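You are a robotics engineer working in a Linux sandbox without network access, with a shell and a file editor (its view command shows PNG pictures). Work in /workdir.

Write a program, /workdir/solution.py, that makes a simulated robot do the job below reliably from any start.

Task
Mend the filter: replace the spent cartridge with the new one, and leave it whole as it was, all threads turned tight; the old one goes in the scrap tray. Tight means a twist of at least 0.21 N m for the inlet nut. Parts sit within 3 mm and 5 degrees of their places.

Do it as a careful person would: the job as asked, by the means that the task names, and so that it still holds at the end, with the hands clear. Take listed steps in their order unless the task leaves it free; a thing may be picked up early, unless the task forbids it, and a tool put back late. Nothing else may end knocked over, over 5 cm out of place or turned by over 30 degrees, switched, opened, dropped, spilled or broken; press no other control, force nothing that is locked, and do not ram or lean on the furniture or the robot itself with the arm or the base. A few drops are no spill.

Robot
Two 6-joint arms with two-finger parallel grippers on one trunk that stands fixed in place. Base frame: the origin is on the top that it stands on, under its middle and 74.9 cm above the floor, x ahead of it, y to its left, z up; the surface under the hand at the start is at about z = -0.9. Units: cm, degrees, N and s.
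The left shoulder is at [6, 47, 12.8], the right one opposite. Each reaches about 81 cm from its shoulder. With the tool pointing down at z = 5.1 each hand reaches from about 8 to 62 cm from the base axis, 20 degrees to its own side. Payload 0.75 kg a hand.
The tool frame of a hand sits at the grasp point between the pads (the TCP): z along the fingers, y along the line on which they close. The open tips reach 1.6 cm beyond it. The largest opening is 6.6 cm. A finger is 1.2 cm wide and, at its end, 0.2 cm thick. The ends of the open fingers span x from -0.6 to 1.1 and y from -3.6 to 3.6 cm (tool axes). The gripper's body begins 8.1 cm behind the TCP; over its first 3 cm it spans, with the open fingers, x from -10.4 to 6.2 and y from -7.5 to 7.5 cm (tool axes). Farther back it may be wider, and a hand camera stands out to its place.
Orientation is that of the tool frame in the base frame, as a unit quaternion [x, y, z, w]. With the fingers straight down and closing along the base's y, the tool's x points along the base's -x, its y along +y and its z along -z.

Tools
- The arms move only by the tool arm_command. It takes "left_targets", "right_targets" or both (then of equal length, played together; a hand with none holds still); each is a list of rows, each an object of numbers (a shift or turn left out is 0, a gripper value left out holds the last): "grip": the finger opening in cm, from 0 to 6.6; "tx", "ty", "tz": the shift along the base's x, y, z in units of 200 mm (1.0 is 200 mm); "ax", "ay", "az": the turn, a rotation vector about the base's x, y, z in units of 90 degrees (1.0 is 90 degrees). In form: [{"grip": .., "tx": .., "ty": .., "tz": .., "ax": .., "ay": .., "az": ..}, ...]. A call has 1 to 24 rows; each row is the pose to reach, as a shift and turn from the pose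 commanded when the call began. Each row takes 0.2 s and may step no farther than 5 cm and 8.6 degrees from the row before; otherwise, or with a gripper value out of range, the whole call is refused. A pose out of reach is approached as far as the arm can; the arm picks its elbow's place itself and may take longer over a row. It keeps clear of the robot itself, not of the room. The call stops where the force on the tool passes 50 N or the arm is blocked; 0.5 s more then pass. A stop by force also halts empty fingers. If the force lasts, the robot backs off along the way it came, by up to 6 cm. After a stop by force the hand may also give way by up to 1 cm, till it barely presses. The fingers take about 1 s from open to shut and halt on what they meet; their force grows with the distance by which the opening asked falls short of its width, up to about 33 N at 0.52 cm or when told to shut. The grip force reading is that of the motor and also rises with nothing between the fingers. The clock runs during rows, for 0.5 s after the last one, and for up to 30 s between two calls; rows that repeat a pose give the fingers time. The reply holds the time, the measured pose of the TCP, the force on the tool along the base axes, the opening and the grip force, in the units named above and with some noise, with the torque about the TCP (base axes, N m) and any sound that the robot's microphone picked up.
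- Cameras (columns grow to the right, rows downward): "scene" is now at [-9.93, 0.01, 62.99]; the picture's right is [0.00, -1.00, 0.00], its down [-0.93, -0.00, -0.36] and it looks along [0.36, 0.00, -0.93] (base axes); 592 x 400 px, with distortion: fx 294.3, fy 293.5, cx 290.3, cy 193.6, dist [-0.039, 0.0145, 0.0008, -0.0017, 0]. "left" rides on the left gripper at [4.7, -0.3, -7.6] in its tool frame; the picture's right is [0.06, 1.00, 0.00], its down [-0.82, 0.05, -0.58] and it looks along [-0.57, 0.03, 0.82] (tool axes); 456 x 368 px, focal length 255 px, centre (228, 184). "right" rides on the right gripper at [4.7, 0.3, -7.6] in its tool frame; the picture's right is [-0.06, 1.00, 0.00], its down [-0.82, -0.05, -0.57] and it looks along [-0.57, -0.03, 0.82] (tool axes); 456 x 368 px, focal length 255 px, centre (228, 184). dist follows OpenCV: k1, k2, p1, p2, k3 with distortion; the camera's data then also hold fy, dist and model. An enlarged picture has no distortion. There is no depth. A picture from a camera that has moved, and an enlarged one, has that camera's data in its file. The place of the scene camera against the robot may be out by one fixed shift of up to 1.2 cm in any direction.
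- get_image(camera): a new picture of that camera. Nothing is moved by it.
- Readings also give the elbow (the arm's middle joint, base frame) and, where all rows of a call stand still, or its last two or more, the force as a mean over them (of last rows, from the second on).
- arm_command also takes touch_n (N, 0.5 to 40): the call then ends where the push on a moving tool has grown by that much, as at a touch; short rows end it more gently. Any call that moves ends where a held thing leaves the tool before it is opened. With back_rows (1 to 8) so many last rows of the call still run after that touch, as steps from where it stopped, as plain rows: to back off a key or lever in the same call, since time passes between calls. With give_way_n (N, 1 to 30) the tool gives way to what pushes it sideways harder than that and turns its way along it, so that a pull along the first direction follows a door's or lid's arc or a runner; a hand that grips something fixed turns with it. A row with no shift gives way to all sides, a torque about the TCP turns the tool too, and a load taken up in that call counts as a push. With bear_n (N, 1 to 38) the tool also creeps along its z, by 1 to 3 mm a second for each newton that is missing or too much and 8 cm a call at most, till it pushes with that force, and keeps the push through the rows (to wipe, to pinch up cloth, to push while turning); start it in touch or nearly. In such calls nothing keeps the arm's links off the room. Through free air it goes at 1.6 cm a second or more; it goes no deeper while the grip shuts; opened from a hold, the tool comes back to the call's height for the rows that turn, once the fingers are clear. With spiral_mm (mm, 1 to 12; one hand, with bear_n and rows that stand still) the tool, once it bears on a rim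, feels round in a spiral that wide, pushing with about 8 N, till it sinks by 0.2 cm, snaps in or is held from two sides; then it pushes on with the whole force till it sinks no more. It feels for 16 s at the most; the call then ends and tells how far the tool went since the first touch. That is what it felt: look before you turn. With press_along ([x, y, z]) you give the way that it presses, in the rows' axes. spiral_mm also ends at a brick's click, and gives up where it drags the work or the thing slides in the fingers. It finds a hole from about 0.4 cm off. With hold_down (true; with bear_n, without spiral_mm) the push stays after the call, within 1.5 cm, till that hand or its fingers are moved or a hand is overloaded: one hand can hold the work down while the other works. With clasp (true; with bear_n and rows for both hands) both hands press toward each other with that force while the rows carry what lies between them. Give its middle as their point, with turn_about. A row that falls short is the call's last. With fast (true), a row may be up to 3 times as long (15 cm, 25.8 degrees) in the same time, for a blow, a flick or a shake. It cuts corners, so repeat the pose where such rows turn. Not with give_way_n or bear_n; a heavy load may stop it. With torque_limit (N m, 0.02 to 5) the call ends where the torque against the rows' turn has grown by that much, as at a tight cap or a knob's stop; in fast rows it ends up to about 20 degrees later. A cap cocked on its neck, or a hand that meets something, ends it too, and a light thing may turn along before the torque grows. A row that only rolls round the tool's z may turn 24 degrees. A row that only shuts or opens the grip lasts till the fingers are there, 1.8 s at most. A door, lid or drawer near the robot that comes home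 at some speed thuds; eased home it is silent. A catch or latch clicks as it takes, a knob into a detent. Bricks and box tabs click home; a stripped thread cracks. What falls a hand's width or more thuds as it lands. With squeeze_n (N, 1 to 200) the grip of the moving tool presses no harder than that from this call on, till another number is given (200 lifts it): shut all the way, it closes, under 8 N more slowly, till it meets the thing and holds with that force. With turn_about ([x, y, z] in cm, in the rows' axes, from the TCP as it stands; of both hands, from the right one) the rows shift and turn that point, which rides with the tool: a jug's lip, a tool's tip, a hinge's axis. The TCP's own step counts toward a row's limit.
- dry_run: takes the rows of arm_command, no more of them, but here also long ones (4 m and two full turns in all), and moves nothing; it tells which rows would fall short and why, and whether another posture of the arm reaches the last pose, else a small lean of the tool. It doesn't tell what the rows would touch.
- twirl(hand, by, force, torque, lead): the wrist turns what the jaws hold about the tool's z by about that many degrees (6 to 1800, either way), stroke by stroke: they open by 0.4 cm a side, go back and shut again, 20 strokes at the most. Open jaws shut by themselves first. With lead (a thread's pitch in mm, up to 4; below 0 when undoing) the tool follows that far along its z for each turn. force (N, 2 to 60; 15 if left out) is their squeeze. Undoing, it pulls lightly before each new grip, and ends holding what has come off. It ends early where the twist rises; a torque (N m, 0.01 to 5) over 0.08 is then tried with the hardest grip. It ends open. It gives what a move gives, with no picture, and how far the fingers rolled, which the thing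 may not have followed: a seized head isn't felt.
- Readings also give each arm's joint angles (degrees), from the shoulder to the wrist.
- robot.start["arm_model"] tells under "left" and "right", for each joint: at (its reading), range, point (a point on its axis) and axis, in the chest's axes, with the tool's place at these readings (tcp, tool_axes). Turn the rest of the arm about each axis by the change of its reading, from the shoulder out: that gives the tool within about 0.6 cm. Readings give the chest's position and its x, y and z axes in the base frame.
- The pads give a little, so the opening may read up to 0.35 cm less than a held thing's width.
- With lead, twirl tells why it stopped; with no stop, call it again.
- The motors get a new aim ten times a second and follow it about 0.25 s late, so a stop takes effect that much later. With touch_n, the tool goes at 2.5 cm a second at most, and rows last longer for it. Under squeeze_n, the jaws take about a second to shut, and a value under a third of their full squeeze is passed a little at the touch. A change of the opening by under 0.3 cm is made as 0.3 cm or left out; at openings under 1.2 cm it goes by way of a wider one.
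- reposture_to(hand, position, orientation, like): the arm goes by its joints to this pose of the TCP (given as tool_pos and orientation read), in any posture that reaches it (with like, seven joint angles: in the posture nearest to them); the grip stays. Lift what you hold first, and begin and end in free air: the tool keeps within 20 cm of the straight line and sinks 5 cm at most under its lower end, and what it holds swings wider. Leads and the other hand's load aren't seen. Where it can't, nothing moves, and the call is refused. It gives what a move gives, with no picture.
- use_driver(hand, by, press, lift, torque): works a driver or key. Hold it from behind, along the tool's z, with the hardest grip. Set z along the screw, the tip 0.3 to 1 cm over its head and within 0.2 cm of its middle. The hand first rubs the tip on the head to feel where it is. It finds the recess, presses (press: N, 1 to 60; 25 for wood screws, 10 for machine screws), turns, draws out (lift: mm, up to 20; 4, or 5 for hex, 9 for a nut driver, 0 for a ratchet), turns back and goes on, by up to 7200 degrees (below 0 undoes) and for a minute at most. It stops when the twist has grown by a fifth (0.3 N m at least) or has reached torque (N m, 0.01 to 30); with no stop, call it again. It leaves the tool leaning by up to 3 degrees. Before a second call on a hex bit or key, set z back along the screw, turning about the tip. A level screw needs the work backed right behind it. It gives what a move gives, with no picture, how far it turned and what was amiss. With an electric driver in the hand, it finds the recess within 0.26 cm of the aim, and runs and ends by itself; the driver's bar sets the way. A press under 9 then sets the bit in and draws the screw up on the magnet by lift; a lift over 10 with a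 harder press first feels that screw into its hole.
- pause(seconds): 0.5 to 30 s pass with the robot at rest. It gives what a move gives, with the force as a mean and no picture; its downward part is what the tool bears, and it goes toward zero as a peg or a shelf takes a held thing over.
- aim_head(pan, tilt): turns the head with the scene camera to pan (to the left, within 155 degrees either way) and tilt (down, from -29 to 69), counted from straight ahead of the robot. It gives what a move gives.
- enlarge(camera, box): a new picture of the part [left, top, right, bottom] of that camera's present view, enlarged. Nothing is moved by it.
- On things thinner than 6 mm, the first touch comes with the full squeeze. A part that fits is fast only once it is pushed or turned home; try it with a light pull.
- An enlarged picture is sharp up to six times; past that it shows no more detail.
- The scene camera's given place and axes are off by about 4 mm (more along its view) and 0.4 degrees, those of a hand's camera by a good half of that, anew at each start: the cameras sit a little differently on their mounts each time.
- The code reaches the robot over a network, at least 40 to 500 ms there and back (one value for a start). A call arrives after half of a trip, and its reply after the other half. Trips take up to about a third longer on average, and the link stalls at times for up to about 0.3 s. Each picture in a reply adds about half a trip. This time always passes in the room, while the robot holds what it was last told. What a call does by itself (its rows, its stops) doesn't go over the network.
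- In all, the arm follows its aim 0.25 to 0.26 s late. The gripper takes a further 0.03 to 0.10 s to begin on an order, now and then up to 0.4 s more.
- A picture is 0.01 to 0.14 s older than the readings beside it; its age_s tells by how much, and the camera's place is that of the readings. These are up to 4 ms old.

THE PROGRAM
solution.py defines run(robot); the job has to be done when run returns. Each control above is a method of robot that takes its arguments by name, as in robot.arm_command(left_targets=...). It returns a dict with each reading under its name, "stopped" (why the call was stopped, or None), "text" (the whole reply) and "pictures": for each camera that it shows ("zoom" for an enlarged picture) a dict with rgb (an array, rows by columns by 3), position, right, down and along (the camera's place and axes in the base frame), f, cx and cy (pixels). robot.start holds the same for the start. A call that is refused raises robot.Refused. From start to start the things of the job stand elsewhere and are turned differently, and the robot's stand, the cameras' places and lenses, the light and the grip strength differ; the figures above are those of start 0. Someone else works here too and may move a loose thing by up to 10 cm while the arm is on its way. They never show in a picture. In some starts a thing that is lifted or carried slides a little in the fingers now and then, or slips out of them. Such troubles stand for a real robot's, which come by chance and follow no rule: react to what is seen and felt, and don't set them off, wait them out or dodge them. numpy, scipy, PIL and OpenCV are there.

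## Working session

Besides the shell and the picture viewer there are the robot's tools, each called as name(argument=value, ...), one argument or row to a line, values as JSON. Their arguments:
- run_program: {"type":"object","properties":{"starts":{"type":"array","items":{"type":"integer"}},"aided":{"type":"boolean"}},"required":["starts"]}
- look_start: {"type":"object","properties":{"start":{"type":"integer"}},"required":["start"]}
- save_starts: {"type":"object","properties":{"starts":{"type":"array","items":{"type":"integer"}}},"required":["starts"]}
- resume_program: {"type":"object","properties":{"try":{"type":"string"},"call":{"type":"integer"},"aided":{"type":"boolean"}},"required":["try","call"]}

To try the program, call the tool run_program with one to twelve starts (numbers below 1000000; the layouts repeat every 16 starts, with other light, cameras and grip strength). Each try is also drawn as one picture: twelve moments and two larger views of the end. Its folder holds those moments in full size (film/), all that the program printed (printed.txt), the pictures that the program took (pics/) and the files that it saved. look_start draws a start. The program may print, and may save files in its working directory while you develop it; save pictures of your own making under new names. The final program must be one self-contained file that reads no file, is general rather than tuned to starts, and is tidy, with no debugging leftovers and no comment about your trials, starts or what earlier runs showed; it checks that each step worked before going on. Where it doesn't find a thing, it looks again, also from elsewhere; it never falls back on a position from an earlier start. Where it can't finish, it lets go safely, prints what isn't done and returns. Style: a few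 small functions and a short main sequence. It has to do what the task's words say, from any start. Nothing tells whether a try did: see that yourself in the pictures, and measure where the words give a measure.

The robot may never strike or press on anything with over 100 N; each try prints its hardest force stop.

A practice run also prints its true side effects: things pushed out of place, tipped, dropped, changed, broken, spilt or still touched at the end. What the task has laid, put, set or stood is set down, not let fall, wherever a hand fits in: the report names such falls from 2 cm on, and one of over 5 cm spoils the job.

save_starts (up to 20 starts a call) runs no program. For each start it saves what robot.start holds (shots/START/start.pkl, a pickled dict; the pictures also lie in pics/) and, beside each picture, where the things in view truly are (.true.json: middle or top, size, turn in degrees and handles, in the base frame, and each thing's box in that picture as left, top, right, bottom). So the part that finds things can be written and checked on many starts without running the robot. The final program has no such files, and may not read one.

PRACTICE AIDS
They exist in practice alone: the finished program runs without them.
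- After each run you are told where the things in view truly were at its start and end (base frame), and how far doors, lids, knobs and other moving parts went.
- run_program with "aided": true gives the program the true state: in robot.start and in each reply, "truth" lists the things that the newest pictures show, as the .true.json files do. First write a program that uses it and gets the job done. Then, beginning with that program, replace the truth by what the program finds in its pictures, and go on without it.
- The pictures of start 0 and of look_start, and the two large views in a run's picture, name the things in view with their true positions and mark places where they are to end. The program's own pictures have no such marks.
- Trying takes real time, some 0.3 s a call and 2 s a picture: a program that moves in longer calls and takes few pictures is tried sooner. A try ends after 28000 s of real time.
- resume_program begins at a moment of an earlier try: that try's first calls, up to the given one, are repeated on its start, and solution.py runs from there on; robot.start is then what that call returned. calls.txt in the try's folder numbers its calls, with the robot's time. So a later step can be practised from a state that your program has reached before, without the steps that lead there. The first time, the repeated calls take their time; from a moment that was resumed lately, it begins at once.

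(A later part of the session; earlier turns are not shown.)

```bash
cd /workdir; cat dev/c_pic.py dev/d_rim.py dev/e_scene.py dev/f_room.py
```

```text
# ---------------------------------------------------------------- pictures

class Picture:
    """A picture with its camera's true place; that of a hand camera follows the arm's calibration."""

    def __init__(self, data, arm=None):
        self.rgb = data["rgb"].astype(np.float32)
        self.size = np.array(self.rgb.shape[1::-1])
        self.focal = np.array([data["f"], data.get("fy", data["f"])])
        self.centre = np.array([data["cx"], data["cy"]]) - 0.5
        self.dist = np.array(data.get("dist", np.zeros(5)), float)
        axes = np.column_stack([data["right"], data["down"], data["along"]])
        self.place, self.axes = self.given = np.array(data["position"]), Rotation.from_matrix(axes).as_matrix()
        self.arm = arm
        if arm:
            self.joints = arm.joints
            self.calibrate(arm.errors)

    def calibrate(self, errors):
        place, R = self.arm.correct(self.joints, *self.given, errors[:6])
        self.place, self.axes = place + R @ errors[6:9], R @ turn(errors[9:12])

    def pixels(self, points):
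        local = (points - self.place) @ self.axes
        flat = np.clip(local[..., :2] / np.maximum(local[..., 2:], 1e-3), -2, 2)
        if self.dist.any():
            x, y = flat[..., 0], flat[..., 1]
            k1, k2, p1, p2, k3 = self.dist
            r2 = x * x + y * y
            radial = 1 + r2 * (k1 + r2 * (k2 + r2 * k3))
            flat = np.stack([x * radial + 2 * p1 * x * y + p2 * (r2 + 2 * x * x),
                             y * radial + 2 * p2 * x * y + p1 * (r2 + 2 * y * y)], -1)
        return flat * self.focal + self.centre

    def points(self, pixels, height):
        """Where these pixels' rays meet the level plane at this height."""
        flat = (np.reshape(pixels, (-1, 1, 2)) - self.centre) / self.focal
        flat = cv2.undistortPoints(flat, np.eye(3), self.dist)[:, 0]
        rays = np.column_stack([flat, np.ones(len(flat))]) @ self.axes.T
        return self.place + rays * (height - self.place[2]) / np.minimum(rays[:, 2:], -1e-3)

    def sample(self, image, points):
        """The values of an image of this size where the points show; 0 outside."""
        pixels = self.pixels(points).astype(np.float32)
        values = cv2.remap(image, pixels.reshape(len(pixels), -1, 2), None, cv2.INTER_LINEAR)
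        return values.reshape(pixels.shape[:-1] + image.shape[2:])

    def enlarge(self, robot, camera, point, radius):
        """The data of a new picture from this camera, enlarged on a ball round the point."""
        half = np.minimum(self.size / self.size[1] * self.focal * radius / norm(point - self.place), self.size / 2)
        middle = np.clip(self.pixels(point), half, self.size - half)
        return robot.enlarge(camera=camera, box=np.r_[middle - half, middle + half].round(1).tolist())["pictures"]["zoom"]


def search(score, first, steps, rounds=13):
    """Best of a score over the box from -1 to 1 in each dimension, by breeding random trials."""
    random = np.random.default_rng(0)
    trials = random.uniform(-1, 1, (first, len(steps)))
    for number in range(rounds):
        scores, shrink = score(trials, number), 0.8 ** number
        best = np.argsort(-scores)[:int(60 * shrink) + 4]
        winner, trials = trials[best[0]], np.resize(trials[best], (300, len(steps)))
        trials[len(best):] += random.normal(size=trials[len(best):].shape) * np.minimum(steps, 0.5) * shrink
        trials = np.clip(trials, -1, 1)
    return winner, scores[best[0]]


def peaks(image, count):
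    """Pixels of the highest local maxima."""
    rows, columns = np.nonzero((image == ndimage.maximum_filter(image, 21)) & (image > 0))
    order = np.argsort(-image[rows, columns])[:count]
    return np.column_stack([columns, rows])[order]


def edge_field(picture):
    """Edge strength, evened out over the picture, times the cosine and sine of twice its direction."""
    smooth = cv2.GaussianBlur(np.sqrt(picture.rgb + 4), (0, 0), 0.8)
    slope = (cv2.Scharr(smooth, -1, 1, 0) + 1j * cv2.Scharr(smooth, -1, 0, 1)) / 32
    power = (np.abs(slope) ** 2).sum(-1)
    field = (slope ** 2).sum(-1) / np.sqrt((power + 0.01) * (cv2.GaussianBlur(power, (0, 0), 4) + 0.02))
    return np.dstack([field.real, field.imag]).astype(np.float32)


def rim_scores(picture, field, rims, tops, axes, count):
    """How well the edges follow these circles [radius, height], for each top centre and axis."""
    angles = np.linspace(0, 2 * np.pi, count, endpoint=False)[:, None]
    u = np.cross(axes, [0.01, 1, 0.01])
    u /= norm(u)[:, None]
    outward = u[:, None] * np.cos(angles) + np.cross(axes, u)[:, None] * np.sin(angles)
    points = (tops[:, None, None] + rims[:, 0, None, None] * outward[:, None]
              + rims[:, 1, None, None] * axes[:, None, None])
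    pixels = picture.pixels(points).astype(np.float32)
    along = (np.roll(pixels, 1, 2) - np.roll(pixels, -1, 2)) @ [1, 1j]
    seen = cv2.remap(field, pixels.reshape(len(tops), -1, 2), None, cv2.INTER_LINEAR).reshape(pixels.shape) @ [1, -1j]
    fit = -np.real(seen * along ** 2) / (np.abs(along) ** 2 + 1e-9)
    facing = ((picture.place - points[0]) * outward[0]).sum(-1) > 0
    return fit[:, facing | (rims[:, 1:] > -0.5)].mean(-1)


def fit_rims(picture, rims, top, reach, depth, tilt=0, axis=UP):
    """Top centre, axis and score of a round part, sought within a reach sideways, a depth and a tilt."""
    sight = (top - picture.place) / norm(top - picture.place)
    side = np.cross(sight, picture.axes[:, 1])
    side /= norm(side)
    across = np.cross(axis, side) / norm(np.cross(axis, side))
    shifts = np.array([side * reach, across * reach, sight * depth])
    tilts = np.array([side, across]) * np.radians(tilt)
    field, per_cm = edge_field(picture), picture.focal[0] / norm(top - picture.place)
    fields = [cv2.GaussianBlur(field, (0, 0), blur * per_cm) for blur in (0.05, 0.02)] + [field]

    def frames(trials):
        axes = axis + trials[:, 3:] @ tilts
        return top + trials[:, :3] @ shifts, axes / norm(axes)[:, None]

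    def score(trials, number):
        return rim_scores(picture, fields[min(number // 3, 2)], rims, *frames(trials), 32 if number < 6 else 72)

    steps = np.array([0.05, 0.05, 0.025 * norm(top - picture.place), 3, 3]) / np.maximum([reach, reach, depth, tilt, tilt], 1e-3)
    best, quality = search(score, int(np.clip(900 * reach ** 2, 1500, 12000)), steps)
    tops, axes = frames(best[None])
    return tops[0], axes[0], quality


# ---------------------------------------------------------------- the scene camera

def yellowness(rgb):
    """How much more yellow each pixel is than its surroundings."""
    red, green, blue = cv2.GaussianBlur(rgb, (0, 0), 0.7).transpose(2, 0, 1)
    yellow = cv2.morphologyEx((np.minimum(red, green) - blue) / (red + 30), cv2.MORPH_TOPHAT, np.ones((11, 11)))
    return yellow * np.clip((green - blue) / (green + 10) - 0.3, 0, 0.35)


def blueness(rgb):
    red, green, blue = cv2.GaussianBlur(rgb, (0, 0), 1.5).transpose(2, 0, 1)
    return np.clip((blue - np.maximum(red, 0.8 * green)) / (blue + 30) - 0.2, 0, 0.2)


def find_leaflet(scene, table):
    """Middle of the leaflet's bottom edge, the way into it and half its width."""
    light = np.log(scene.rgb[..., 2] + 20)
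    paper = cv2.morphologyEx(light, cv2.MORPH_CLOSE, np.ones((7, 7)))
    ink = np.minimum(cv2.blur(1.0 * ((paper - light > 0.15) & (paper > np.percentile(paper, 65))), (15, 15)), 0.1)
    middle = scene.points(peaks(cv2.GaussianBlur(ink, (0, 0), 40, borderType=cv2.BORDER_CONSTANT), 1), table + 12)[0]

    def edges(trials):
        yaw = np.arctan2(middle[1], middle[0]) + 0.9 * trials[:, 0]
        into = np.column_stack([np.cos(yaw), np.sin(yaw), 0 * yaw])
        foot = middle - 12 * UP + into * (10 * trials[:, 1:2] - 5) + np.cross(UP, into) * 12 * trials[:, 2:3]
        return foot, into, 21 + 3 * trials[:, 3]

    def score(trials, _):
        foot, into, half = edges(trials)
        line = foot[:, None] + np.cross(UP, into)[:, None] * (half[:, None] * np.linspace(-1, 1, 60))[..., None]
        steps = [scene.sample(paper, line + d * into[:, None]) - scene.sample(paper, line - d * into[:, None])
                 for d in (0.5, 1.5, 3)]
        return half * (np.clip(steps, -0.05, 0.25).mean((0, 2)) - 0.08)

    return [value[0] for value in edges(search(score, 4000, [0.05, 0.1, 0.15, 0.3])[0][None])]


def find_tray(picture, table):
    """Middle of the tray's floor, its axes and half its width; None if it does not show whole."""
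    red, green, blue = cv2.GaussianBlur(picture.rgb, (0, 0), 0.7).transpose(2, 0, 1)
    labels, count = ndimage.label((red > 2.1 * green + 8) & (red > 1.8 * blue))
    if not count:
        return None
    pixels = np.argwhere(labels == 1 + np.argmax(np.bincount(labels.ravel())[1:]))[:, ::-1]
    middle, size, angle = cv2.minAreaRect(picture.points(pixels, table + 3)[:, :2].astype(np.float32))
    return (np.r_[middle, table + 0.4], turn(UP * angle), max(size) / 2) if min(size) > 10.5 else None


def bare_table(scene, table):
    """Places on the table, 2 cm apart, with nothing round them."""
    line = np.arange(-40, 40, 0.5)
    cells = np.stack(np.meshgrid(line, line, [table], indexing="ij"), -1)[:, :, 0]
    light = np.log(scene.sample(cv2.GaussianBlur(scene.rgb, (0, 0), 2), cells) + 15)
    slope = norm(np.concatenate(np.gradient(light - 0.7 * light.mean(-1, keepdims=True), axis=(0, 1)), -1))
    middle = (np.abs(cells[..., 0] - 10) < 9) & (np.abs(cells[..., 1]) < 30)
    labels, _ = ndimage.label(ndimage.binary_opening(slope < 0.014 + np.percentile(slope[middle], 20), iterations=2))
    bare = ndimage.distance_transform_edt(np.isin(labels, labels[middle & (labels > 0)])) * 0.5 > 2.4
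    return cells[::4, ::4][bare[::4, ::4]]


# ---------------------------------------------------------------- the room

HAND = np.array([[0, 6.2, -9.2, 1.9], [0, -6.2, -9.2, 1.9], [0, 3.3, -9.2, 2.2], [0, -3.3, -9.2, 2.2],
                 [0, 0, -10.5, 2.6], [5.1, 0, -8.3, 1.4], [-8.6, 0, -11.8, 3], [-5, 0, -13, 2.2],
                 [0, 0, -13, 3.4], [0, 0, -17, 3.6], [0, 0, -20.5, 3.8]])     # balls: x, y, z, radius
FINGER = np.array([[0, 0.2, 1, 0.7], [0, 0.6, -1.5, 1.3], [1, 1, -5.3, 1.8], [-1, 1, -5.3, 1.8]])
WRIST, BONE = 20.0, 30.3      # lengths from the TCP to the wrist, and of the upper arm and forearm


class Part:
    """A round part: the circles that show on it, its size, and where its top is."""

    def __init__(self, name, rims, radius, height, depth, colour=None):
        self.name, self.colour = name, colour
        self.model = np.array(rims, float), radius, height
        self.depth = depth      # how far under its top the TCP goes
        self.top = None
        self.resize(1.03)

    def resize(self, scale):
        self.scale = scale
        self.rims, self.radius, self.height = (value * scale for value in self.model)


class Room:
    """What stands on the table, and how well a hand keeps clear of it."""

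    def __init__(self, parts):
        self.parts = parts
        self.table, self.rod, self.leaflet, self.tray, self.bare = -0.5, None, None, None, None

    def distance(self, points, skip=()):
        """How far the points are from everything but the table and the things to skip."""
        posts = [(0, 0, 5.4, 5.5), (0, 0, 4.0, 8.6), (6, 47, 9, 15), (6, -47, 9, 15)]
        posts += [(*part.top[:2], part.radius, part.top[2]) for part in self.parts
                  if part.top is not None and part not in skip]
        if "filter" not in skip:
            posts += [(*self.rod[:2], 6.7, self.table + 2.4), (*self.rod[:2], 2.7, self.table + 5), (*self.rod[:2], 0.6, self.rod[2])]
        x, y, z = np.moveaxis(points, -1, 0)
        gaps = [np.hypot((x - 0.5) * 0.949 + (z - 9) * 0.315, y) - 1.8]      # the mast
        for px, py, radius, top in posts:
            out, over = np.hypot(x - px, y - py) - radius, z - top
            gaps.append(np.where((out > 0) & (over > 0), np.hypot(out, over), np.maximum(out, over)))
        foot, into, half = self.leaflet
        deep, high = (points - foot) @ into, z - self.table
        gaps.append(np.max([0.32 * high - 0.947 * deep, deep - 21, high - 28.5,
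                            np.abs((points - foot) @ np.cross(UP, into)) - half], 0) - 0.5)
        if self.tray is not None and "tray" not in skip:
            middle, axes, half = self.tray
            gaps.append(np.maximum(np.abs((points - middle) @ axes[:, :2]).max(-1) - half, high - 3.8))
        return np.min(gaps, 0)

    def clearance(self, arm, poses, skip=(), width=OPEN):
        """How far the arm keeps from the things and from the ends of its reach, at each pose."""
        finger = FINGER + [0, width / 2, 0, 0]
        balls = np.vstack([HAND, finger, finger * [1, -1, 1, 1]])
        R = arm.axes_at(poses)
        points = poses[:, None, :3] + balls[:, :3] @ R.transpose(0, 2, 1)
        wrist = poses[:, :3] - WRIST * R[:, :, 2]
        span = wrist - arm.shoulder
        length = norm(span)[:, None]
        lift = UP - span * span[:, 2:] / length ** 2
        elbow = arm.shoulder + span / 2 + lift / norm(lift)[:, None] * np.sqrt(np.maximum(BONE ** 2 - length ** 2 / 4, 0))
        bend = np.degrees(np.arccos(np.clip(((wrist - elbow) * R[:, :, 2]).sum(-1) / BONE, -1, 1)))
        forearm = np.stack([wrist + (elbow - wrist) * share for share in (0.2, 0.4, 0.6)], 1)
        gaps = self.distance(np.hstack([points, forearm]), skip) - np.r_[balls[:, 3], [3.3] * 3]
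        outward = ((elbow - arm.shoulder) * span / norm(span[:, :2])[:, None])[:, :2].sum(-1)
        return np.min([gaps.min(-1), (points[..., 2] - balls[:, 3]).min(-1) - self.table + 3,
                       2 * (60 - length[:, 0]), outward + 15, (bend - 12) / 4, (122 - bend) / 2], 0)

    def route(self, arm, goal, load=None):
        """Poses that lead the hand, with the part that it holds, clear of everything to the goal."""
        start, hang = arm.pose, load.height - load.depth if load else TIP

        def corners(trials):
            shifts = trials.reshape(-1, 2, 3) * [14, 14, 12] + [0, 0, 8]
            poses = np.tile([start, start, goal, goal], (len(trials), 1, 1))
            poses[:, 1:3, :3] += shifts
            return poses

        def gaps(paths):
            shares = np.linspace(0, 1, 8)[:, None]
            poses = (paths[:, :-1, None] * (1 - shares) + paths[:, 1:, None] * shares).reshape(-1, 6)
            gap = np.minimum(self.clearance(arm, poses, [load], arm.width), poses[:, 2] - hang - self.table)
            if load:
                body = poses[:, None, :3] - np.linspace(hang, -load.depth, 3)[:, None] * UP
                gap = np.minimum(gap, self.distance(body + load.radius * 0.7 * UP, [load]).min(-1) - load.radius * 1.25)
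            return gap.reshape(len(paths), -1)

        def score(trials, _):
            paths = corners(trials)
            tight = np.maximum(3 - gaps(paths), 0)
            return -norm(np.diff(paths[..., :3], axis=1)).sum(-1) - 3 * (tight ** 2).sum(-1)

        straight = np.linspace(start, goal, 4)
        gap = gaps(straight[None])[0]
        enough = min(2.5, gap[0] - 0.3, gap[-1] - 0.3)
        if gap.min() > enough:
            return [goal]
        path = corners(search(score, 400, [0.3] * 6, 7)[0][None])
        if gaps(path).min() < min(enough, 0.3):
            raise Trouble(f"the {arm.name} hand has no free way to {np.round(goal[:3], 1)}")
        return list(path[0, 1:])

    def holds(self, arm, part, tops, tilt, rise, skip=()):
        """For each place of the part's top, the best pose to hold it there and to lift it, and its cost."""
        rolls = np.arange(-150, 151, 15.0)
        poses = np.zeros((len(tops), len(rolls), 6))
        poses[..., :3], poses[..., 3], poses[..., 4] = (np.array(tops) - part.depth * UP)[:, None], rolls, tilt
        gap = np.min([self.clearance(arm, poses.reshape(-1, 6) + share * rise * np.eye(6)[2], [part, *skip])
                      for share in (0, 0.5, 1)], 0).reshape(poses.shape[:2])
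        cost = np.where(gap > 0.6, np.maximum(3.5 - gap, 0) ** 2 + (rolls / 70) ** 2 + (tilt / 15) ** 2, np.inf)
        return poses[np.arange(len(tops)), cost.argmin(1)], cost.min(1)
```

```bash
cd /workdir; cat dev/g_job.py dev/devlog.py dev/off.py dev/fits.py
```

```text
# ---------------------------------------------------------------- the job

SPIGOT = [(0.99, -0.075), (0.913, 0), (0.67, 0), (0.595, -0.075)]
CARTRIDGE = [(2.1, -0.05), (0.6, 0)]
SEATS = {"inlet nut": 15.35, "filter housing": 12.9, "top rings": 12.3, "spent cartridge": 8.4, "new cartridge": 8.4}
ROD = 13.9       # heights of the parts' tops and of the rod over the table
SPREAD = np.array([1.0, 0.4, 0.4, 2.5, 2.5, 2.5, 0.2, 0.2, 0.2, 0.2, 0.2, 0.2])   # of an arm's errors
RISE = np.eye(6)[2]


class Missed(Trouble):
    """A part is not where it was thought to be, or has left the fingers."""


class Job:
    def __init__(self, robot):
        self.robot = robot
        self.arms = [Arm(robot, "left"), Arm(robot, "right")]
        self.nut = Part("inlet nut", SPIGOT, 1.5, 2.42, 0.5, yellowness)
        self.housing = Part("filter housing", [(2.5, -0.3), (0.6, 0)], 2.53, 8.9, 1.7)
        self.rings = Part("top rings", [(2.1, -0.05), (1.85, 0), (0.87, 0), (0.6, 0)], 2.1, 3.9, 1.85)
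        self.spent = Part("spent cartridge", CARTRIDGE, 2.1, 3.55, 1.0)
        self.new = Part("new cartridge", CARTRIDGE, 2.1, 3.55, 1.0, blueness)
        self.room = Room([self.nut, self.housing, self.rings, self.spent, self.new])
        self.shift = np.zeros(3)      # of the scene camera from its given place
        self.scale = 1.03

    def scene(self):
        picture = Picture(self.robot.get_image(camera="scene")["pictures"]["scene"])
        picture.place = picture.place + self.shift
        return picture

    def spot_part(self, scene, part, height):
        """Where the scene camera shows the part's top."""
        best = None, 0.3
        for guess in scene.points(peaks(cv2.GaussianBlur(part.colour(scene.rgb), (0, 0), 4), 4), height - 1):
            zoom = Picture(scene.enlarge(self.robot, "scene", guess, 6))
            zoom.place = scene.place
            top, _, quality = fit_rims(zoom, part.rims, scene.points(scene.pixels(guess), height)[0], 2.5, 2.5)
            note("spot", part.name, top, quality)
            if quality > best[1]:
                best = top, quality
            if quality > 0.7:
                break
        return best[0]

    def survey(self, scene):
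        room = self.room
        room.leaflet = find_leaflet(scene, room.table)
        room.tray = find_tray(scene, room.table)
        room.bare = bare_table(scene, room.table)
        self.new.top = self.spot_part(scene, self.new, room.table + self.new.height)

    def seat(self, part):
        """Where the part's top is in the filter."""
        return np.r_[self.room.rod[:2], self.room.table + SEATS[part.name] * self.scale]

    def place_filter(self, nut_top):
        self.room.table = nut_top[2] - SEATS[self.nut.name] * self.scale
        self.room.rod = np.r_[nut_top[:2], self.room.table + ROD * self.scale]
        for part in self.room.parts:
            part.resize(self.scale)
        for part in (self.nut, self.housing, self.rings, self.spent):
            part.top = self.seat(part)

    def begin(self):
        for arm in self.arms:
            arm.park()
        self.robot.aim_head(pan=0, tilt=69)
        scene = self.scene()
        seen = self.spot_part(scene, self.nut, self.room.table + SEATS[self.nut.name] * self.scale)
        if seen is None:
            raise Trouble("the filter does not show")
        self.place_filter(scene.points(scene.pixels(seen), self.room.table + SEATS[self.nut.name] * self.scale)[0])
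        self.survey(scene)
        self.worker, self.helper = sorted(self.arms, key=lambda arm: norm(arm.shoulder - seen))
        guessed = self.scale
        self.scale = self.calibrate(self.worker, self.nut, 0.8)
        self.shift = self.nut.top - scene.place - (seen - scene.place) * self.scale / guessed
        self.place_filter(self.nut.top)
        scene.place = scene.place + self.shift
        self.survey_again(scene)

    def survey_again(self, scene):
        room = self.room
        room.leaflet = find_leaflet(scene, room.table)
        room.tray = find_tray(scene, room.table)
        room.bare = bare_table(scene, room.table)
        if self.new.top is not None:
            self.new.top = scene.points(scene.pixels(self.new.top + self.shift), room.table + self.new.height)[0]
        note("survey", self.scale, self.shift, room.table, self.new.top, room.tray[0])

    def go(self, arm, pose, load=None):
        arm.move(*self.room.route(arm, pose, load), step=2 if load else 3)

    def views(self, arm, part, count):
        """Free poses, as unlike as can be, from which the hand camera sees the part's top."""
        views = np.random.default_rng(0).uniform([-3, -1.5, 4, -100, -18, -16], [0, 1.5, 10, 100, 35, 16], (800, 6))
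        views[0] = [0, 0, 10, 0, 0, 0]
        poses = np.column_stack([np.tile(part.top, (len(views), 1)), views[:, 3:]])
        poses[:, :3] -= (arm.axes_at(poses) @ views[:, :3, None])[..., 0]
        gap = self.room.clearance(arm, poses)
        free = gap > min(3, np.sort(gap)[-60])
        marks, poses = views[free] * [3, 3, 4, 0.3, 1, 1], poses[free]
        chosen = [np.argmin(norm(marks - [0, 0, 40, 0, 0, 0]))]
        while len(chosen) < count:
            chosen.append(norm(marks[:, None] - marks[chosen]).min(1).argmax())
        return poses[chosen[:1] + sorted(chosen[1:], key=lambda index: poses[index, 3])]

    def calibrate(self, arm, part, doubt):
        """Finds the arm's errors and the part's place from many views of its top; gives its scale."""
        guess = part.top
        self.go(arm, self.views(arm, part, 1)[0])
        self.look(arm, part, 3.0, 3.0)
        pictures = []
        for pose in self.views(arm, part, 11):
            self.go(arm, pose)
            pictures.append(arm.snap(part.top, part.rims[:, 0].max() + 2))
        values = np.r_[arm.errors, part.top, part.scale]
        for reach in (1.8, 0.4):
            rims, scale = part.model[0] * values[15], values[15]
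            fits = [fit_rims(picture, rims, values[12:15], reach, reach) for picture in pictures]
            seen = np.array([(top - picture.place) @ picture.axes for picture, (top, _, _) in zip(pictures, fits)])

            def misses(values):
                for picture in pictures:
                    picture.calibrate(values[:12])
                thought = np.array([(values[12:15] - picture.place) @ picture.axes for picture in pictures])
                ratio = norm(thought) / norm(seen)
                return np.r_[(thought / ratio[:, None] - seen).ravel() / 0.015, (ratio * scale / values[15] - 1) / 0.005,
                             values[:12] / SPREAD, (values[12:14] - guess[:2]) / doubt]

            values = least_squares(misses, values, loss="cauchy", f_scale=3).x
            miss = norm(misses(values)[:3 * len(pictures)].reshape(-1, 3))
            note("calibrate", arm.name, values, miss, np.array([fit[2] for fit in fits]))
        if np.sort(miss)[-3] > 4:
            raise Missed(f"the views of the {part.name} do not agree")
        arm.errors, part.top, arm.calibrated = values[:12], values[12:15], True
        arm.pose = arm.where()
        return values[15]

    def look(self, arm, part, reach=1.0, depth=0.0):
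        """Finds the part's top with the hand camera."""
        picture = arm.snap(part.top, part.rims[:, 0].max() + reach + 0.3)
        top, _, quality = fit_rims(picture, part.rims, part.top, reach, depth)
        note("look", part.name, top, top - part.top, quality)
        if quality < 0.25:
            raise Missed(f"the {part.name} is not where it was")
        part.top = top

    def look_in_hand(self, arm, part):
        """Finds the top and the axis of the held part in the tool's frame."""
        place, R = arm.frame()
        top, axis = place + R @ arm.held[0], R @ arm.held[1]
        top, axis, quality = fit_rims(arm.snap(top, part.rims[:, 0].max() + 1), part.rims, top, 0.6, 0.8, 8, axis)
        note("in hand", part.name, (top - place) @ R - arm.held[0], np.degrees(axis @ R - arm.held[1]), quality, arm.width)

    def grasp(self, arm, part, pose):
        """Comes down on the part and closes the fingers on it."""
        above = (part.depth + TIP + 2.5) * RISE
        if self.on_rod(part):
            above = max(above[2], self.room.rod[2] - pose[2] + TIP + 1) * RISE
        self.go(arm, pose + above)
        self.look(arm, part)
        pose = np.r_[part.top - part.depth * UP, pose[3:]]
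        arm.move(pose + 0.0 * RISE, step=1.5)
        arm.settle()
        place, R = arm.frame()
        arm.held = (part.top - place) @ R, UP @ R
        arm.grip(0)
        note("grasp", part.name, arm.where() - pose, arm.width, 2 * part.radius)
        if abs(arm.width - 2 * part.radius) > 0.5:
            arm.grip(OPEN)
            arm.move(pose + above)
            raise Missed(f"the fingers did not close on the {part.name}")

    def on_rod(self, part):
        return part.top is not None and norm(part.top[:2] - self.room.rod[:2]) < 1 and part.top[2] - part.height > self.room.table + 2

    def rise(self, part):
        return self.room.rod[2] - part.top[2] + part.height + 1.5 if self.on_rod(part) else 4

    def lift(self, arm, part):
        arm.move(arm.pose + self.rise(part) * RISE, step=1)
        self.look_in_hand(arm, part)

    def release(self, arm, part, top):
        arm.grip(min(2 * part.radius + 1.5, OPEN))
        part.top = top
        arm.move(arm.pose + (part.depth + TIP + 2.5) * RISE, step=1.5)
        arm.grip(OPEN)

    def set_down(self, arm, part, pose):
        self.go(arm, pose + 4 * RISE, part)
        self.look_in_hand(arm, part)
        arm.move(pose + 0.5 * RISE, step=1.5)
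        arm.move(pose - 0.15 * RISE, step=0.4, free=False)
        note("down", arm.where() - pose)
        self.release(arm, part, pose[:3] + part.depth * UP)
        self.look(arm, part, 1.0, 0.6)

    def thread(self, arm, part, pose):
        """Lowers the held part over the rod to this pose."""
        entry = np.r_[self.room.rod + (part.height - part.depth) * UP, pose[3:]]
        self.go(arm, entry + 2 * RISE, part)
        self.look_in_hand(arm, part)
        arm.move(entry + 0.4 * RISE, step=1)
        arm.settle()
        if pose[2] < entry[2] - 2:
            arm.move(entry - 1.2 * RISE, step=0.4, free=False)
            note("entry", arm.where() - arm.pose)
        arm.move(pose - 0.2 * RISE, step=0.7, free=False)
        note("seat", arm.where() - pose)

    def free_spots(self, part):
        room = self.room
        spots = room.bare + part.height * UP
        gap = room.distance(room.bare + UP, [part]) - part.radius
        return spots[gap > 1.5], gap[gap > 1.5]

    def set_aside(self, part):
        arm = self.worker
        spots, gap = self.free_spots(part)
        poses, cost = self.room.holds(arm, part, spots, 0, 5)
        cost += np.maximum(7 - gap, 0) ** 2 / 4 + norm(spots - self.room.rod) / 10 + np.maximum(16 - norm((spots - self.room.rod)[:, :2]), 0)
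        note("aside", part.name, poses[cost.argmin()], cost.min())
        self.set_down(arm, part, poses[cost.argmin()])

    def take(self, arm, part, tilt=0):
        skip = ["filter"] + [other for other in self.room.parts if self.on_rod(other)] if self.on_rod(part) else []
        poses, cost = self.room.holds(arm, part, [part.top], tilt, self.rise(part), skip)
        note("take", part.name, poses[0], cost)
        self.grasp(arm, part, poses[0])
        self.lift(arm, part)

    def sweep(self, arm, pose):
        """The widest range of rolls that is free at this pose."""
        rolls = np.arange(-150, 151, 10.0)
        poses = np.tile(pose, (len(rolls), 1))
        poses[:, 3] = rolls
        gap = self.room.clearance(arm, poses, [*self.room.parts[:4], "filter"], 4.6)
        labels, _ = ndimage.label(gap > min(2, np.sort(gap)[-10]))
        free = rolls[labels == 1 + np.bincount(labels)[1:].argmax()]
        note("sweep", free[0], free[-1], gap.min())
        return free[0], free[-1]

    def unscrew(self):
        arm, nut = self.worker, self.nut
        pose = np.r_[nut.top - nut.depth * UP, 0, 0, 0]
        pose[3], end = self.sweep(arm, pose)
        start = pose[3]
        self.grasp(arm, nut, pose)
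        for stroke in range(12):
            arm.roll(end)
            note("stroke", arm.where() - arm.pose, arm.reply[arm.name + "_torque"], arm.width)
            if arm.bear(-12, 0.4) > 0.4:
                nut.top = arm.frame()[0] + nut.depth * UP
                return self.lift(arm, nut)
            arm.bear(0, 0.4)
            arm.grip(2 * nut.radius + 1.4)
            arm.roll(start, pace=22)
            arm.move(np.r_[self.room.rod[:2], pose[2] + 0.15 * (stroke + 1) * (end - start) / 360, start, 0, 0])
            arm.settle()
            arm.grip(0)
        raise Trouble("the nut does not come off")

    def put_back(self, part):
        arm = self.worker
        skip = ["filter"] + [other for other in self.room.parts if self.on_rod(other)]
        seat = self.seat(part)
        poses, cost = self.room.holds(arm, part, [seat], 0, self.room.rod[2] - seat[2] + part.height + 1.5, skip)
        self.thread(arm, part, poses[0])
        self.release(arm, part, seat)
        self.look(arm, part, 0.5, 1.0)

    def screw(self):
        arm, nut = self.worker, self.nut
        pose = np.r_[self.room.rod + (nut.height - nut.depth) * UP, 0, 0, 0]
        end, pose[3] = self.sweep(arm, pose)
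        start = pose[3]
        self.go(arm, pose + 2 * RISE, nut)
        self.look_in_hand(arm, nut)
        arm.move(pose + 0.4 * RISE, step=1)
        arm.settle()
        for stroke in range(10):
            arm.bear(9, 2)
            note("before", arm.where() - pose, arm.push, arm.twist)
            done = not arm.roll(end, pace=8, torque_limit=0.3)
            note("stroke", arm.where() - pose, arm.push, arm.twist, arm.reply["text"][-100:] if done else "")
            arm.bear(0, 0.3)
            height = arm.pose[2]
            arm.grip(2 * nut.radius + 1.4)
            if done:
                break
            arm.roll(start, pace=22)
            arm.move(np.r_[self.room.rod[:2], height, start, 0, 0])
            arm.settle()
            arm.grip(0)
        arm.move(arm.pose + 4 * RISE)
        nut.top = self.seat(nut)
        self.look(arm, nut, 0.5, 1)


def run(robot):
    job = Job(robot)
    job.begin()
    job.unscrew()
    job.set_aside(job.nut)
    for part in (job.housing, job.rings, job.spent):
        job.take(job.worker, part)
        job.set_aside(part)
    for part in (job.new, job.rings, job.housing):
        job.take(job.worker, part)
        job.put_back(part)
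    job.take(job.worker, job.nut)
    job.screw()
    job.worker.park()


import pickle, time, traceback
np.set_printoptions(precision=2, suppress=True, linewidth=200)
NOTES=[]; SPY=None
def note(*a):
    line=f"[{len(SPY.log) if SPY else 0}] "+' '.join(f"{x:.2f}" if isinstance(x,(float,np.floating)) else str(x) for x in a)
    NOTES.append(line)
class Spy:
    def __init__(s,robot):
        s._r=robot; s.start=robot.start; s.Refused=robot.Refused; s.log=[]; s.truth={}
        for t in robot.start.get('truth',[]): s.truth[t['name']]=t
    def __getattr__(s,name):
        f=getattr(s._r,name)
        def g(**kw):
            r=f(**kw)
            for t in r.get('truth',[]): s.truth[t['name']]=t
            s.log.append((name,kw,{k:(v if k!='pictures' else {c:{a:b for a,b in p.items() if a!='rgb'} for c,p in v.items()}) for k,v in r.items()}))
            if r.get('stopped'): note('STOPPED',r['stopped'])
            if r.get('sound') or r.get('sounds') or 'sound' in r.get('text',''): note('SOUND',[l for l in r['text'].split('\n') if 'sound' in l])
            return r
        return g
FITS=[]
_fit=fit_rims
def fit_rims(picture,rims,top,reach,depth,tilt=0,axis=UP):
    out=_fit(picture,rims,top,reach,depth,tilt,axis)
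    FITS.append(dict(call=getattr(picture,'call',None),place=picture.place,axes=picture.axes,rims=rims,top=top,axis=axis,args=(reach,depth,tilt),out=out,given=picture.given[0],f=picture.focal[0],c=picture.centre))
    return out
_pinit=Picture.__init__
def _init(self,data,arm=None):
    _pinit(self,data,arm); self.call=len(SPY.log) if SPY else 0
Picture.__init__=_init
JOB=[]
_jinit=Job.__init__
def _ji(self,robot):
    _jinit(self,robot); JOB.append(self)
Job.__init__=_ji
_run=run
def run(robot):
    global SPY
    NOTES.clear(); FITS.clear(); JOB.clear()
    SPY=Spy(robot); t=time.process_time()
    try: _run(SPY)
    except Exception:
        note(traceback.format_exc()); print(traceback.format_exc()[-300:])
    finally:
        note('cpu',time.process_time()-t)
        open('notes.txt','w').write('\n'.join(NOTES)+'\n')
        pickle.dump(({k:v for k,v in SPY.start.items() if k!='pictures'},SPY.log),open('log.pkl','wb'))
        pickle.dump(FITS,open('fits.pkl','wb'))
"""offline helpers"""
import pickle, glob, json, os, sys, time
from PIL import Image
def load_code(*parts):
    g={}
    for p in parts: exec(compile(open(f'/workdir/dev/{p}.py').read(),f'/workdir/dev/{p}.py','exec'),g)
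    return g
RUNS=['012_start0','014_start17','013_start18','013_start19','014_start20','013_start21','013_start22','014_start23','014_start24','014_start25','014_start26','014_start27','014_start28','014_start29','014_start30','014_start31']
import numpy as np
np.set_printoptions(precision=2, suppress=True, linewidth=190)
class Fake:
    def __init__(s,start): s.start=start
def load(run):
    d=f'/workdir/runs/{run}'
    start,log=pickle.load(open(d+'/log.pkl','rb'))
    out=[]; last=start; used=set()
    files=[(x,json.load(open(x[:-4]+'.json'))) for x in sorted(glob.glob(d+'/pics/*.png')) if not os.path.basename(x).startswith('000')]
    for i,(name,kw,r) in enumerate(log):
        if 'left_joint angles' in r: last=r
        for c,p in r.get('pictures',{}).items():
            f=next((x for x,j in files if x.endswith(c+'.png') and np.allclose(j['position'],p['position'],atol=.02) and abs(j['f']-p['f'])<.1 and x not in used),None)
            if f is None: continue
            used.add(f)
            out.append(dict(i=i+1,kind=c,cam=kw.get('camera'),data=p,file=f,reply=last,truth=r.get('truth')))
    return start,log,out
def pic(G,e,arm=None):
    data=dict(e['data']); data['rgb']=np.array(Image.open(e['file']).convert('RGB'))
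    if arm: arm.read(e['reply'])
    return G['Picture'](data,arm)
import cv2
def draw(G,p,rims,top,axis=(0,0,1),scale=2,col=(0,255,0),im=None,txt=None):
    if im is None: im=cv2.resize(p.rgb.astype(np.uint8),None,fx=scale,fy=scale,interpolation=cv2.INTER_CUBIC)
    axis=np.array(axis,float); u=np.cross(axis,[0,1,.01]); u/=np.linalg.norm(u); v=np.cross(axis,u)
    a=np.linspace(0,2*np.pi,48,endpoint=False)[:,None]
    for r,z in np.array(rims)[:,:2]:
        o=u*np.cos(a)+v*np.sin(a); P=top+r*o+z*axis
        if z<=-.3: P=P[((p.place-P)*o).sum(1)>0]
        for q in p.pixels(P): cv2.circle(im,tuple(int(x) for x in np.round(((q+.5)*scale-.5)*16)),16,col,-1,cv2.LINE_AA,4)
    if txt: cv2.putText(im,txt,(5,20),0,.6,(255,255,0),2)
    return im
def sheet(ims,cols,name='m'):
    h=max(m.shape[0] for m in ims); w=max(m.shape[1] for m in ims)
    W=np.zeros((h*((len(ims)+cols-1)//cols),w*min(cols,len(ims)),3),np.uint8)
    for i,m in enumerate(ims): W[(i//cols)*h:(i//cols)*h+m.shape[0],(i%cols)*w:(i%cols)*w+m.shape[1]]=m
    Image.fromarray(W).save(f'/workdir/pics/{name}.png')
def truths(start,out):
    T={}
    for t in start['truth']: T[t['name']]=t
    for e in out:
        for t in e['truth'] or []: T.setdefault(t['name'],t)
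    return T
"""python3 fits.py RUN [calls...] : overlays of the rim fits"""
from off import *
G=load_code('a_base','b_arm','c_pic','d_rim'); globals().update(G)
def getpic(run,F):
    for x in sorted(glob.glob(f'/workdir/runs/{run}/pics/*_zoom.json')):
        j=json.load(open(x))
        if np.allclose(j['position'],F['given'],atol=.02) and abs(j['f']-F['f'])<.1 and abs(j['cx']-.5-F['c'][0])<.1 and abs(j['cy']-.5-F['c'][1])<.1 and np.allclose(j['position'],F['given'],atol=.006):
            j['rgb']=np.array(Image.open(x[:-5]+'.png').convert('RGB')); p=Picture(j); p.place,p.axes=F['place'],F['axes']; return p
def fits(run): return pickle.load(open(f'/workdir/runs/{run}/fits.pkl','rb'))
if __name__=='__main__':
    run=sys.argv[1]; calls=[int(a) for a in sys.argv[2:]]; ims=[]
    for F in fits(run):
        if calls and F['call'] not in calls: continue
        p=getpic(run,F)
        if p is None: print('no pic',F['call']); continue
        ims.append(draw(G,p,F['rims'],F['out'][0],F['out'][1],1,txt=f"{F['call']} {F['out'][2]:.2f}"))
    sheet(ims,4)
```

```bash
cd /workdir; ls runs; ls runs/016_start0; cut -c1-200 runs/016_start0/notes.txt | awk '/ bear /{printf "%s/%s ",$3,$4; next}{print}' | head -150
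```

```text
002_start0
003_start0
004_start0
005_start0
006_start0
007_start0
007_start11
007_start16
007_start2
008_start0
008_start16
009_start0
010_start0
010_start16
011_start0
012_start0
013_start17
013_start18
013_start19
013_start20
013_start21
013_start22
013_start23
013_start24
014_start17
014_start20
014_start23
014_start24
014_start25
014_start26
014_start27
014_start28
014_start29
014_start30
014_start31
015_start0
016_start0
017_start0
018_start0
019_start0
calls.txt
film
film.png
fits.pkl
log.pkl
notes.txt
pics
printed.txt
solution.py
[7] spot inlet nut [10.9  11.66 13.17] 1.07
[8] spot new cartridge [10.66 -2.6   0.79] 1.49
[10] look inlet nut [10.68 10.08 14.43] [ 0.67 -1.07 -0.88] 1.21
[32] calibrate left [-0.54  0.06  0.5   2.14  0.44 -2.94 -0.23 -0.33 -0.24 -0.17 -0.07 -0.    9.48 10.84 14.46  1.01] [1.11 1.5  0.83 1.05 1.28 2.44 0.25 1.5  0.44 0.4  0.99] [1.26 0.91 1.1  1.35 1.34
[32] calibrate left [-0.52  0.15  0.46  2.07  0.48 -2.69 -0.26 -0.3  -0.16 -0.02  0.05  0.09  9.5  10.84 14.43  1.  ] [0.32 1.66 0.52 0.96 1.66 2.05 0.44 0.82 0.49 0.12 0.49] [1.29 1.13 1.07 1.37 1.33
[32] survey 1.00 [-0.85 -0.51 -0.06] -0.96 [ 9.19 -3.03  2.6 ] [  0.82 -22.74  -0.56]
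[32] sweep -150.00 150.00 4.45
[35] look inlet nut [ 9.51 10.84 14.43] [ 0.  0. -0.] 1.12
[38] grasp inlet nut [-0.03  0.02 -0.18  0.57  0.13 -0.17] 2.82 3.01
[39] stroke [-0.    0.01 -0.1   0.04 -0.06 -0.26] [0.71, 0.5, -0.04] 2.79
-4.50/-0.00 -16.90/0.01 -11.60/0.01 -4.60/0.00 2.20/0.00 [52] stroke [-0.    0.02  0.   -0.69  0.01  0.05] [0.31, 0.44, -0.04] 2.79
-10.10/0.00 -1.30/0.00 [60] stroke [ 0.    0.03  0.   -0.4  -0.02 -0.11] [0.32, 0.31, -0.03] 2.79
-10.20/0.01 -2.20/0.00 [71] stroke [-0.01 -0.   -0.01 -0.23  0.04 -0.2 ] [0.62, 0.43, -0.01] 2.79
-6.70/0.00 -14.10/0.00 -8.70/-0.00 4.60/-0.00 0.70/-0.00 [86] stroke [-0.03  0.01  0.02 -0.36  0.09 -0.31] [0.54, 0.45, -0.09] 2.79
-8.50/0.01 -12.80/0.01 -6.20/0.00 7.80/0.00 1.20/0.00 [97] stroke [ 0.05  0.05  0.   -0.5   0.    0.05] [0.0, 0.21, -0.04] 2.79
-4.50/0.13 -3.70/0.37 -4.90/0.71 [102] in hand inlet nut [ 0.06 -0.01 -0.02] [-0.35  0.19  0.  ] 1.15 2.79
[102] aside inlet nut [-2.   22.    0.96  0.    0.    0.  ] 2.05
[105] in hand inlet nut [ 0.09 -0.01 -0.04] [-0.5   0.24  0.  ] 1.20 2.79
[107] down [-0.11  0.01  0.11  0.23  0.16  0.2 ]
[111] look inlet nut [-2.07 22.02  1.58] [-0.07  0.02  0.12] 1.29
[111] take filter housing [ 9.5  10.84 10.27  0.    0.    0.  ] [0.]
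[113] look filter housing [ 9.44 11.01 11.97] [-0.07  0.17 -0.  ] 0.69
[117] grasp filter housing [-0.05  0.02 -0.14  0.02 -0.16  0.06] 4.99 5.07
[119] in hand filter housing [-0.09  0.01 -0.12] [2.74 3.26 0.16] 0.97 4.99
[119] aside filter housing [ 8.   28.    6.26  0.    0.    0.  ] 1.79
[121] in hand filter housing [-0.12  0.07 -0.11] [0.97 1.27 0.02] 0.99 4.99
[123] down [-0.    0.06 -0.04 -0.08 -0.16  0.05]
[127] look filter housing [ 8.07 27.83  7.68] [ 0.07 -0.17 -0.28] 1.17
[127] take top rings [ 9.5  10.84  9.52  0.    0.    0.  ] [0.]
[129] look top rings [ 9.46 10.84 11.37] [-0.04 -0.   -0.  ] 0.88
[133] grasp top rings [ 0.01 -0.02  0.01 -0.3  -0.16  0.04] 3.97 4.21
[135] in hand top rings [ 0.    0.01 -0.02] [0.58 0.35 0.01] 1.44 3.97
[135] aside top rings [-8.  12.   1.1  0.   0.   0. ] 2.06
[137] in hand top rings [-0.05  0.04  0.05] [0.18 0.75 0.  ] 1.58 3.97
[139] down [-0.1  -0.01  0.23  0.17  0.05  0.04]
[143] look top rings [-8.07 11.97  3.01] [-0.07 -0.03  0.06] 1.77
[143] take spent cartridge [ 9.5  10.84  6.46  0.    0.    0.  ] [0.]
[145] look spent cartridge [ 9.45 10.94  7.46] [-0.05  0.1  -0.  ] 0.71
[147] grasp spent cartridge [-0.03 -0.05 -0.1   0.2  -0.09  0.02] 3.94 4.21
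[149] in hand spent cartridge [-0.05 -0.05 -0.  ] [1.19 0.28 0.02] 1.75 3.94
[149] aside spent cartridge [20.  32.   1.6 15.   0.   0. ] 2.63
[151] in hand spent cartridge [-0.06 -0.04  0.04] [1.13 0.46 0.02] 1.72 3.94
[153] down [ 0.01  0.04 -0.1  -0.25 -0.2  -0.01]
[157] look spent cartridge [20.02 32.04  2.5 ] [ 0.02  0.04 -0.1 ] 1.57
[157] take new cartridge [   9.19   -3.03    1.6  -150.      0.      0.  ] [inf]
[160] look new cartridge [ 9.1  -3.22  2.6 ] [-0.1  -0.19  0.01] 1.54
[164] grasp new cartridge [ 0.07  0.07 -0.23  0.1   0.38  0.17] 4.06 4.21
[166] in hand new cartridge [-0.08 -0.05 -0.02] [ 1.59 -0.67  0.02] 1.40 4.06
[169] in hand new cartridge [-0.04 -0.04 -0.03] [ 1.35 -0.28  0.01] 1.71 4.06
[172] entry [-0.08  0.01 -0.01 -0.12  0.01 -0.01]
[173] seat [-0.06  0.04 -0.17 -0.15  0.16 -0.06]
[177] look new cartridge [ 9.47 10.8   7.37] [-0.03 -0.04 -0.09] 1.08
[177] take top rings [-8.07 11.97  1.16  0.    0.    0.  ] [0.03]
[179] look top rings [-8.05 11.97  3.01] [ 0.02 -0.01  0.  ] 1.76
[184] grasp top rings [-0.05  0.05 -0.02 -0.22  0.09  0.19] 3.97 4.21
[186] in hand top rings [-0.03  0.03 -0.1 ] [0.51 0.61 0.  ] 1.56 3.97
[188] in hand top rings [-0.05  0.06 -0.04] [0.77 0.48 0.01] 1.44 3.97
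[192] entry [-0.07  0.02 -0.02  0.06 -0.08 -0.11]
[193] seat [-0.11  0.   -0.16 -0.17 -0.   -0.13]
[197] look top rings [ 9.45 10.79 11.18] [-0.05 -0.06 -0.19] 1.24
[197] take filter housing [ 8.07 27.83  5.98  0.    0.    0.  ] [0.]
[199] look filter housing [ 8.06 27.81  7.68] [-0.01 -0.02 -0.  ] 1.12
[201] grasp filter housing [ 0.03 -0.02 -0.11  0.18  0.08 -0.05] 5.02 5.07
[203] in hand filter housing [ 0.12 -0.04 -0.38] [3.27 2.51 0.16] 0.98 5.02
[205] in hand filter housing [ 0.24 -0.07 -0.52] [-5.08 -0.68  0.22] 0.92 5.02
[213] entry [-0.09 -0.04 -0.01 -0.07  0.01 -0.11]
[214] seat [-0.1  -0.12 -0.2  -0.22 -0.08  0.14]
[218] look filter housing [ 9.5  10.84 11.57] [-0.01 -0.01 -0.4 ] 0.81
[218] take inlet nut [-2.07 22.02  1.08  0.    0.    0.  ] [0.02]
[220] look inlet nut [-2.11 22.01  1.58] [-0.04 -0.01 -0.  ] 1.27
[228] grasp inlet nut [ 0.04  0.07 -0.1   0.2  -0.09  0.16] 2.79 3.01
[230] in hand inlet nut [-0.05  0.02 -0.11] [0.04 0.62 0.  ] 1.20 2.79
[230] sweep -150.00 150.00 4.69
[233] in hand inlet nut [-0.06  0.01 -0.05] [0.41 0.56 0.  ] 1.18 2.79
3.50/-0.29 3.50/-0.58 16.50/-0.68 4.10/-0.68 10.00/-0.68 [239] before [-0.03 -0.01 -0.42  0.21 -0.28 -0.13] 10.00 0.04
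[241] stroke [   0.     -0.02   -0.54 -298.99    0.13   -0.42] 2.80 0.10 
0.80/-0.00 14.60/0.00 10.90/0.00 [250] before [-0.01  0.04 -0.63 -0.23  0.06  0.21] 10.90 0.00
[252] stroke [  -0.05    0.02   -0.72 -299.77    0.13   -0.18] 0.10 0.00 
13.80/-0.00 9.50/-0.00 [264] before [ 0.01  0.08 -0.9  -0.15  0.06  0.21] 9.50 0.05
[266] stroke [  -0.06    0.03   -1.   -299.75    0.24    0.03] 0.80 0.05 
[271] before [-0.03 -0.03 -1.1  -0.05 -0.13  0.1 ] 6.70 0.01
[273] stroke [   0.01   -0.03   -1.25 -299.82   -0.08   -0.32] -0.30 0.02 
7.60/0.00 [284] before [-0.    0.   -1.34 -0.09 -0.02 -0.09] 7.60 0.04
[286] stroke [  -0.      0.03   -1.45 -298.52   -0.02   -0.45] 10.10 0.37 
-6.30/0.00 1.50/0.00 [294] before [-0.08 -0.12 -1.42  0.07 -0.47 -0.23] 7.10 0.01
[295] STOPPED stopped in row 5 (left hand): the torque grew by the amount asked; the commanded pose is now the measured one
[295] stroke [ -0.13  -0.07  -1.44 -34.57  -0.45  -0.07] 3.10 -0.33 n row 5 (left hand): the torque grew by the amount asked; the commanded pose is now the measured one
-3.80/-0.00 0.20/0.00 [300] look inlet nut [ 9.5  10.84 14.45] [0.   0.   0.02] 1.25
[303] cpu 14.14
```

View /workdir/start0/pics/000_scene.png

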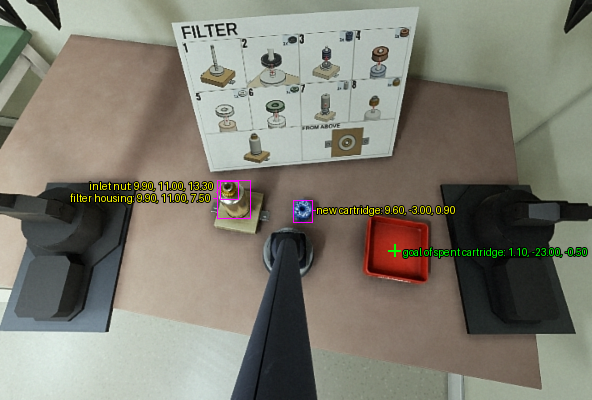

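View /workdir/runs/016_start0/film.png

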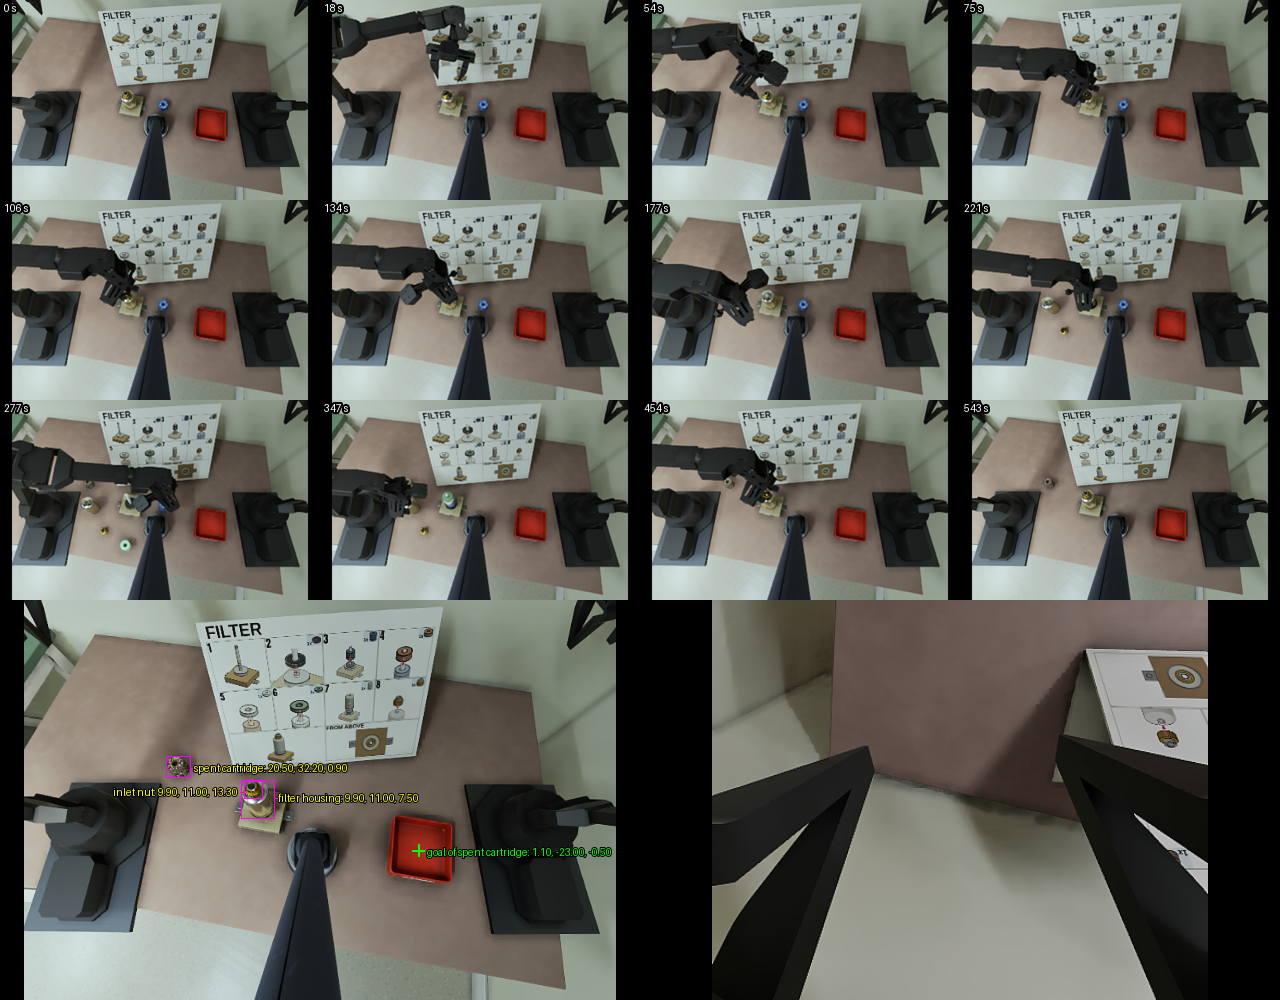

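```bash
cd /workdir/dev; python3 fits.py 016_start0 113 119 127 129 135 145 149 160 177 197 203 218; cat ../runs/016_start0/printed.txt | head -40; cat ../shots/0/pics/000_scene.true.json 2>/dev/null | head -60; ls ../shots/0 ../shots/0/pics
```

```text
{"time_s": 0.0, "things": [{"name": "new cartridge", "centre": [9.6, -3.0, 0.9], "size": [4.2, 4.2, 3.5], "yaw": 155.0, "tilt": 0, "foot_top_z": [-0.9, 2.7], "box": [293, 200, 312, 222]}, {"name": "filter housing", "centre": [9.9, 11.0, 7.5], "size": [5.1, 5.0, 8.9], "yaw": -100.0, "tilt": 0, "foot_top_z": [3.0, 12.0], "box": [217, 180, 250, 218]}, {"name": "inlet nut", "centre": [9.9, 11.0, 13.3], "size": [3.0, 3.0, 2.4], "yaw": -94.0, "tilt": 0, "foot_top_z": [12.1, 14.5], "box": [220, 181, 238, 199]}, {"name": "scrap", "top": [1.1, -23.0, -0.5], "size": [12.0, 12.0], "yaw": -100.0}]}../shots/0:
pics
start.pkl

../shots/0/pics:
000_left.json
000_left.png
000_left.true.json
000_right.json
000_right.png
000_right.true.json
000_scene.json
000_scene.png
000_scene.true.json
```

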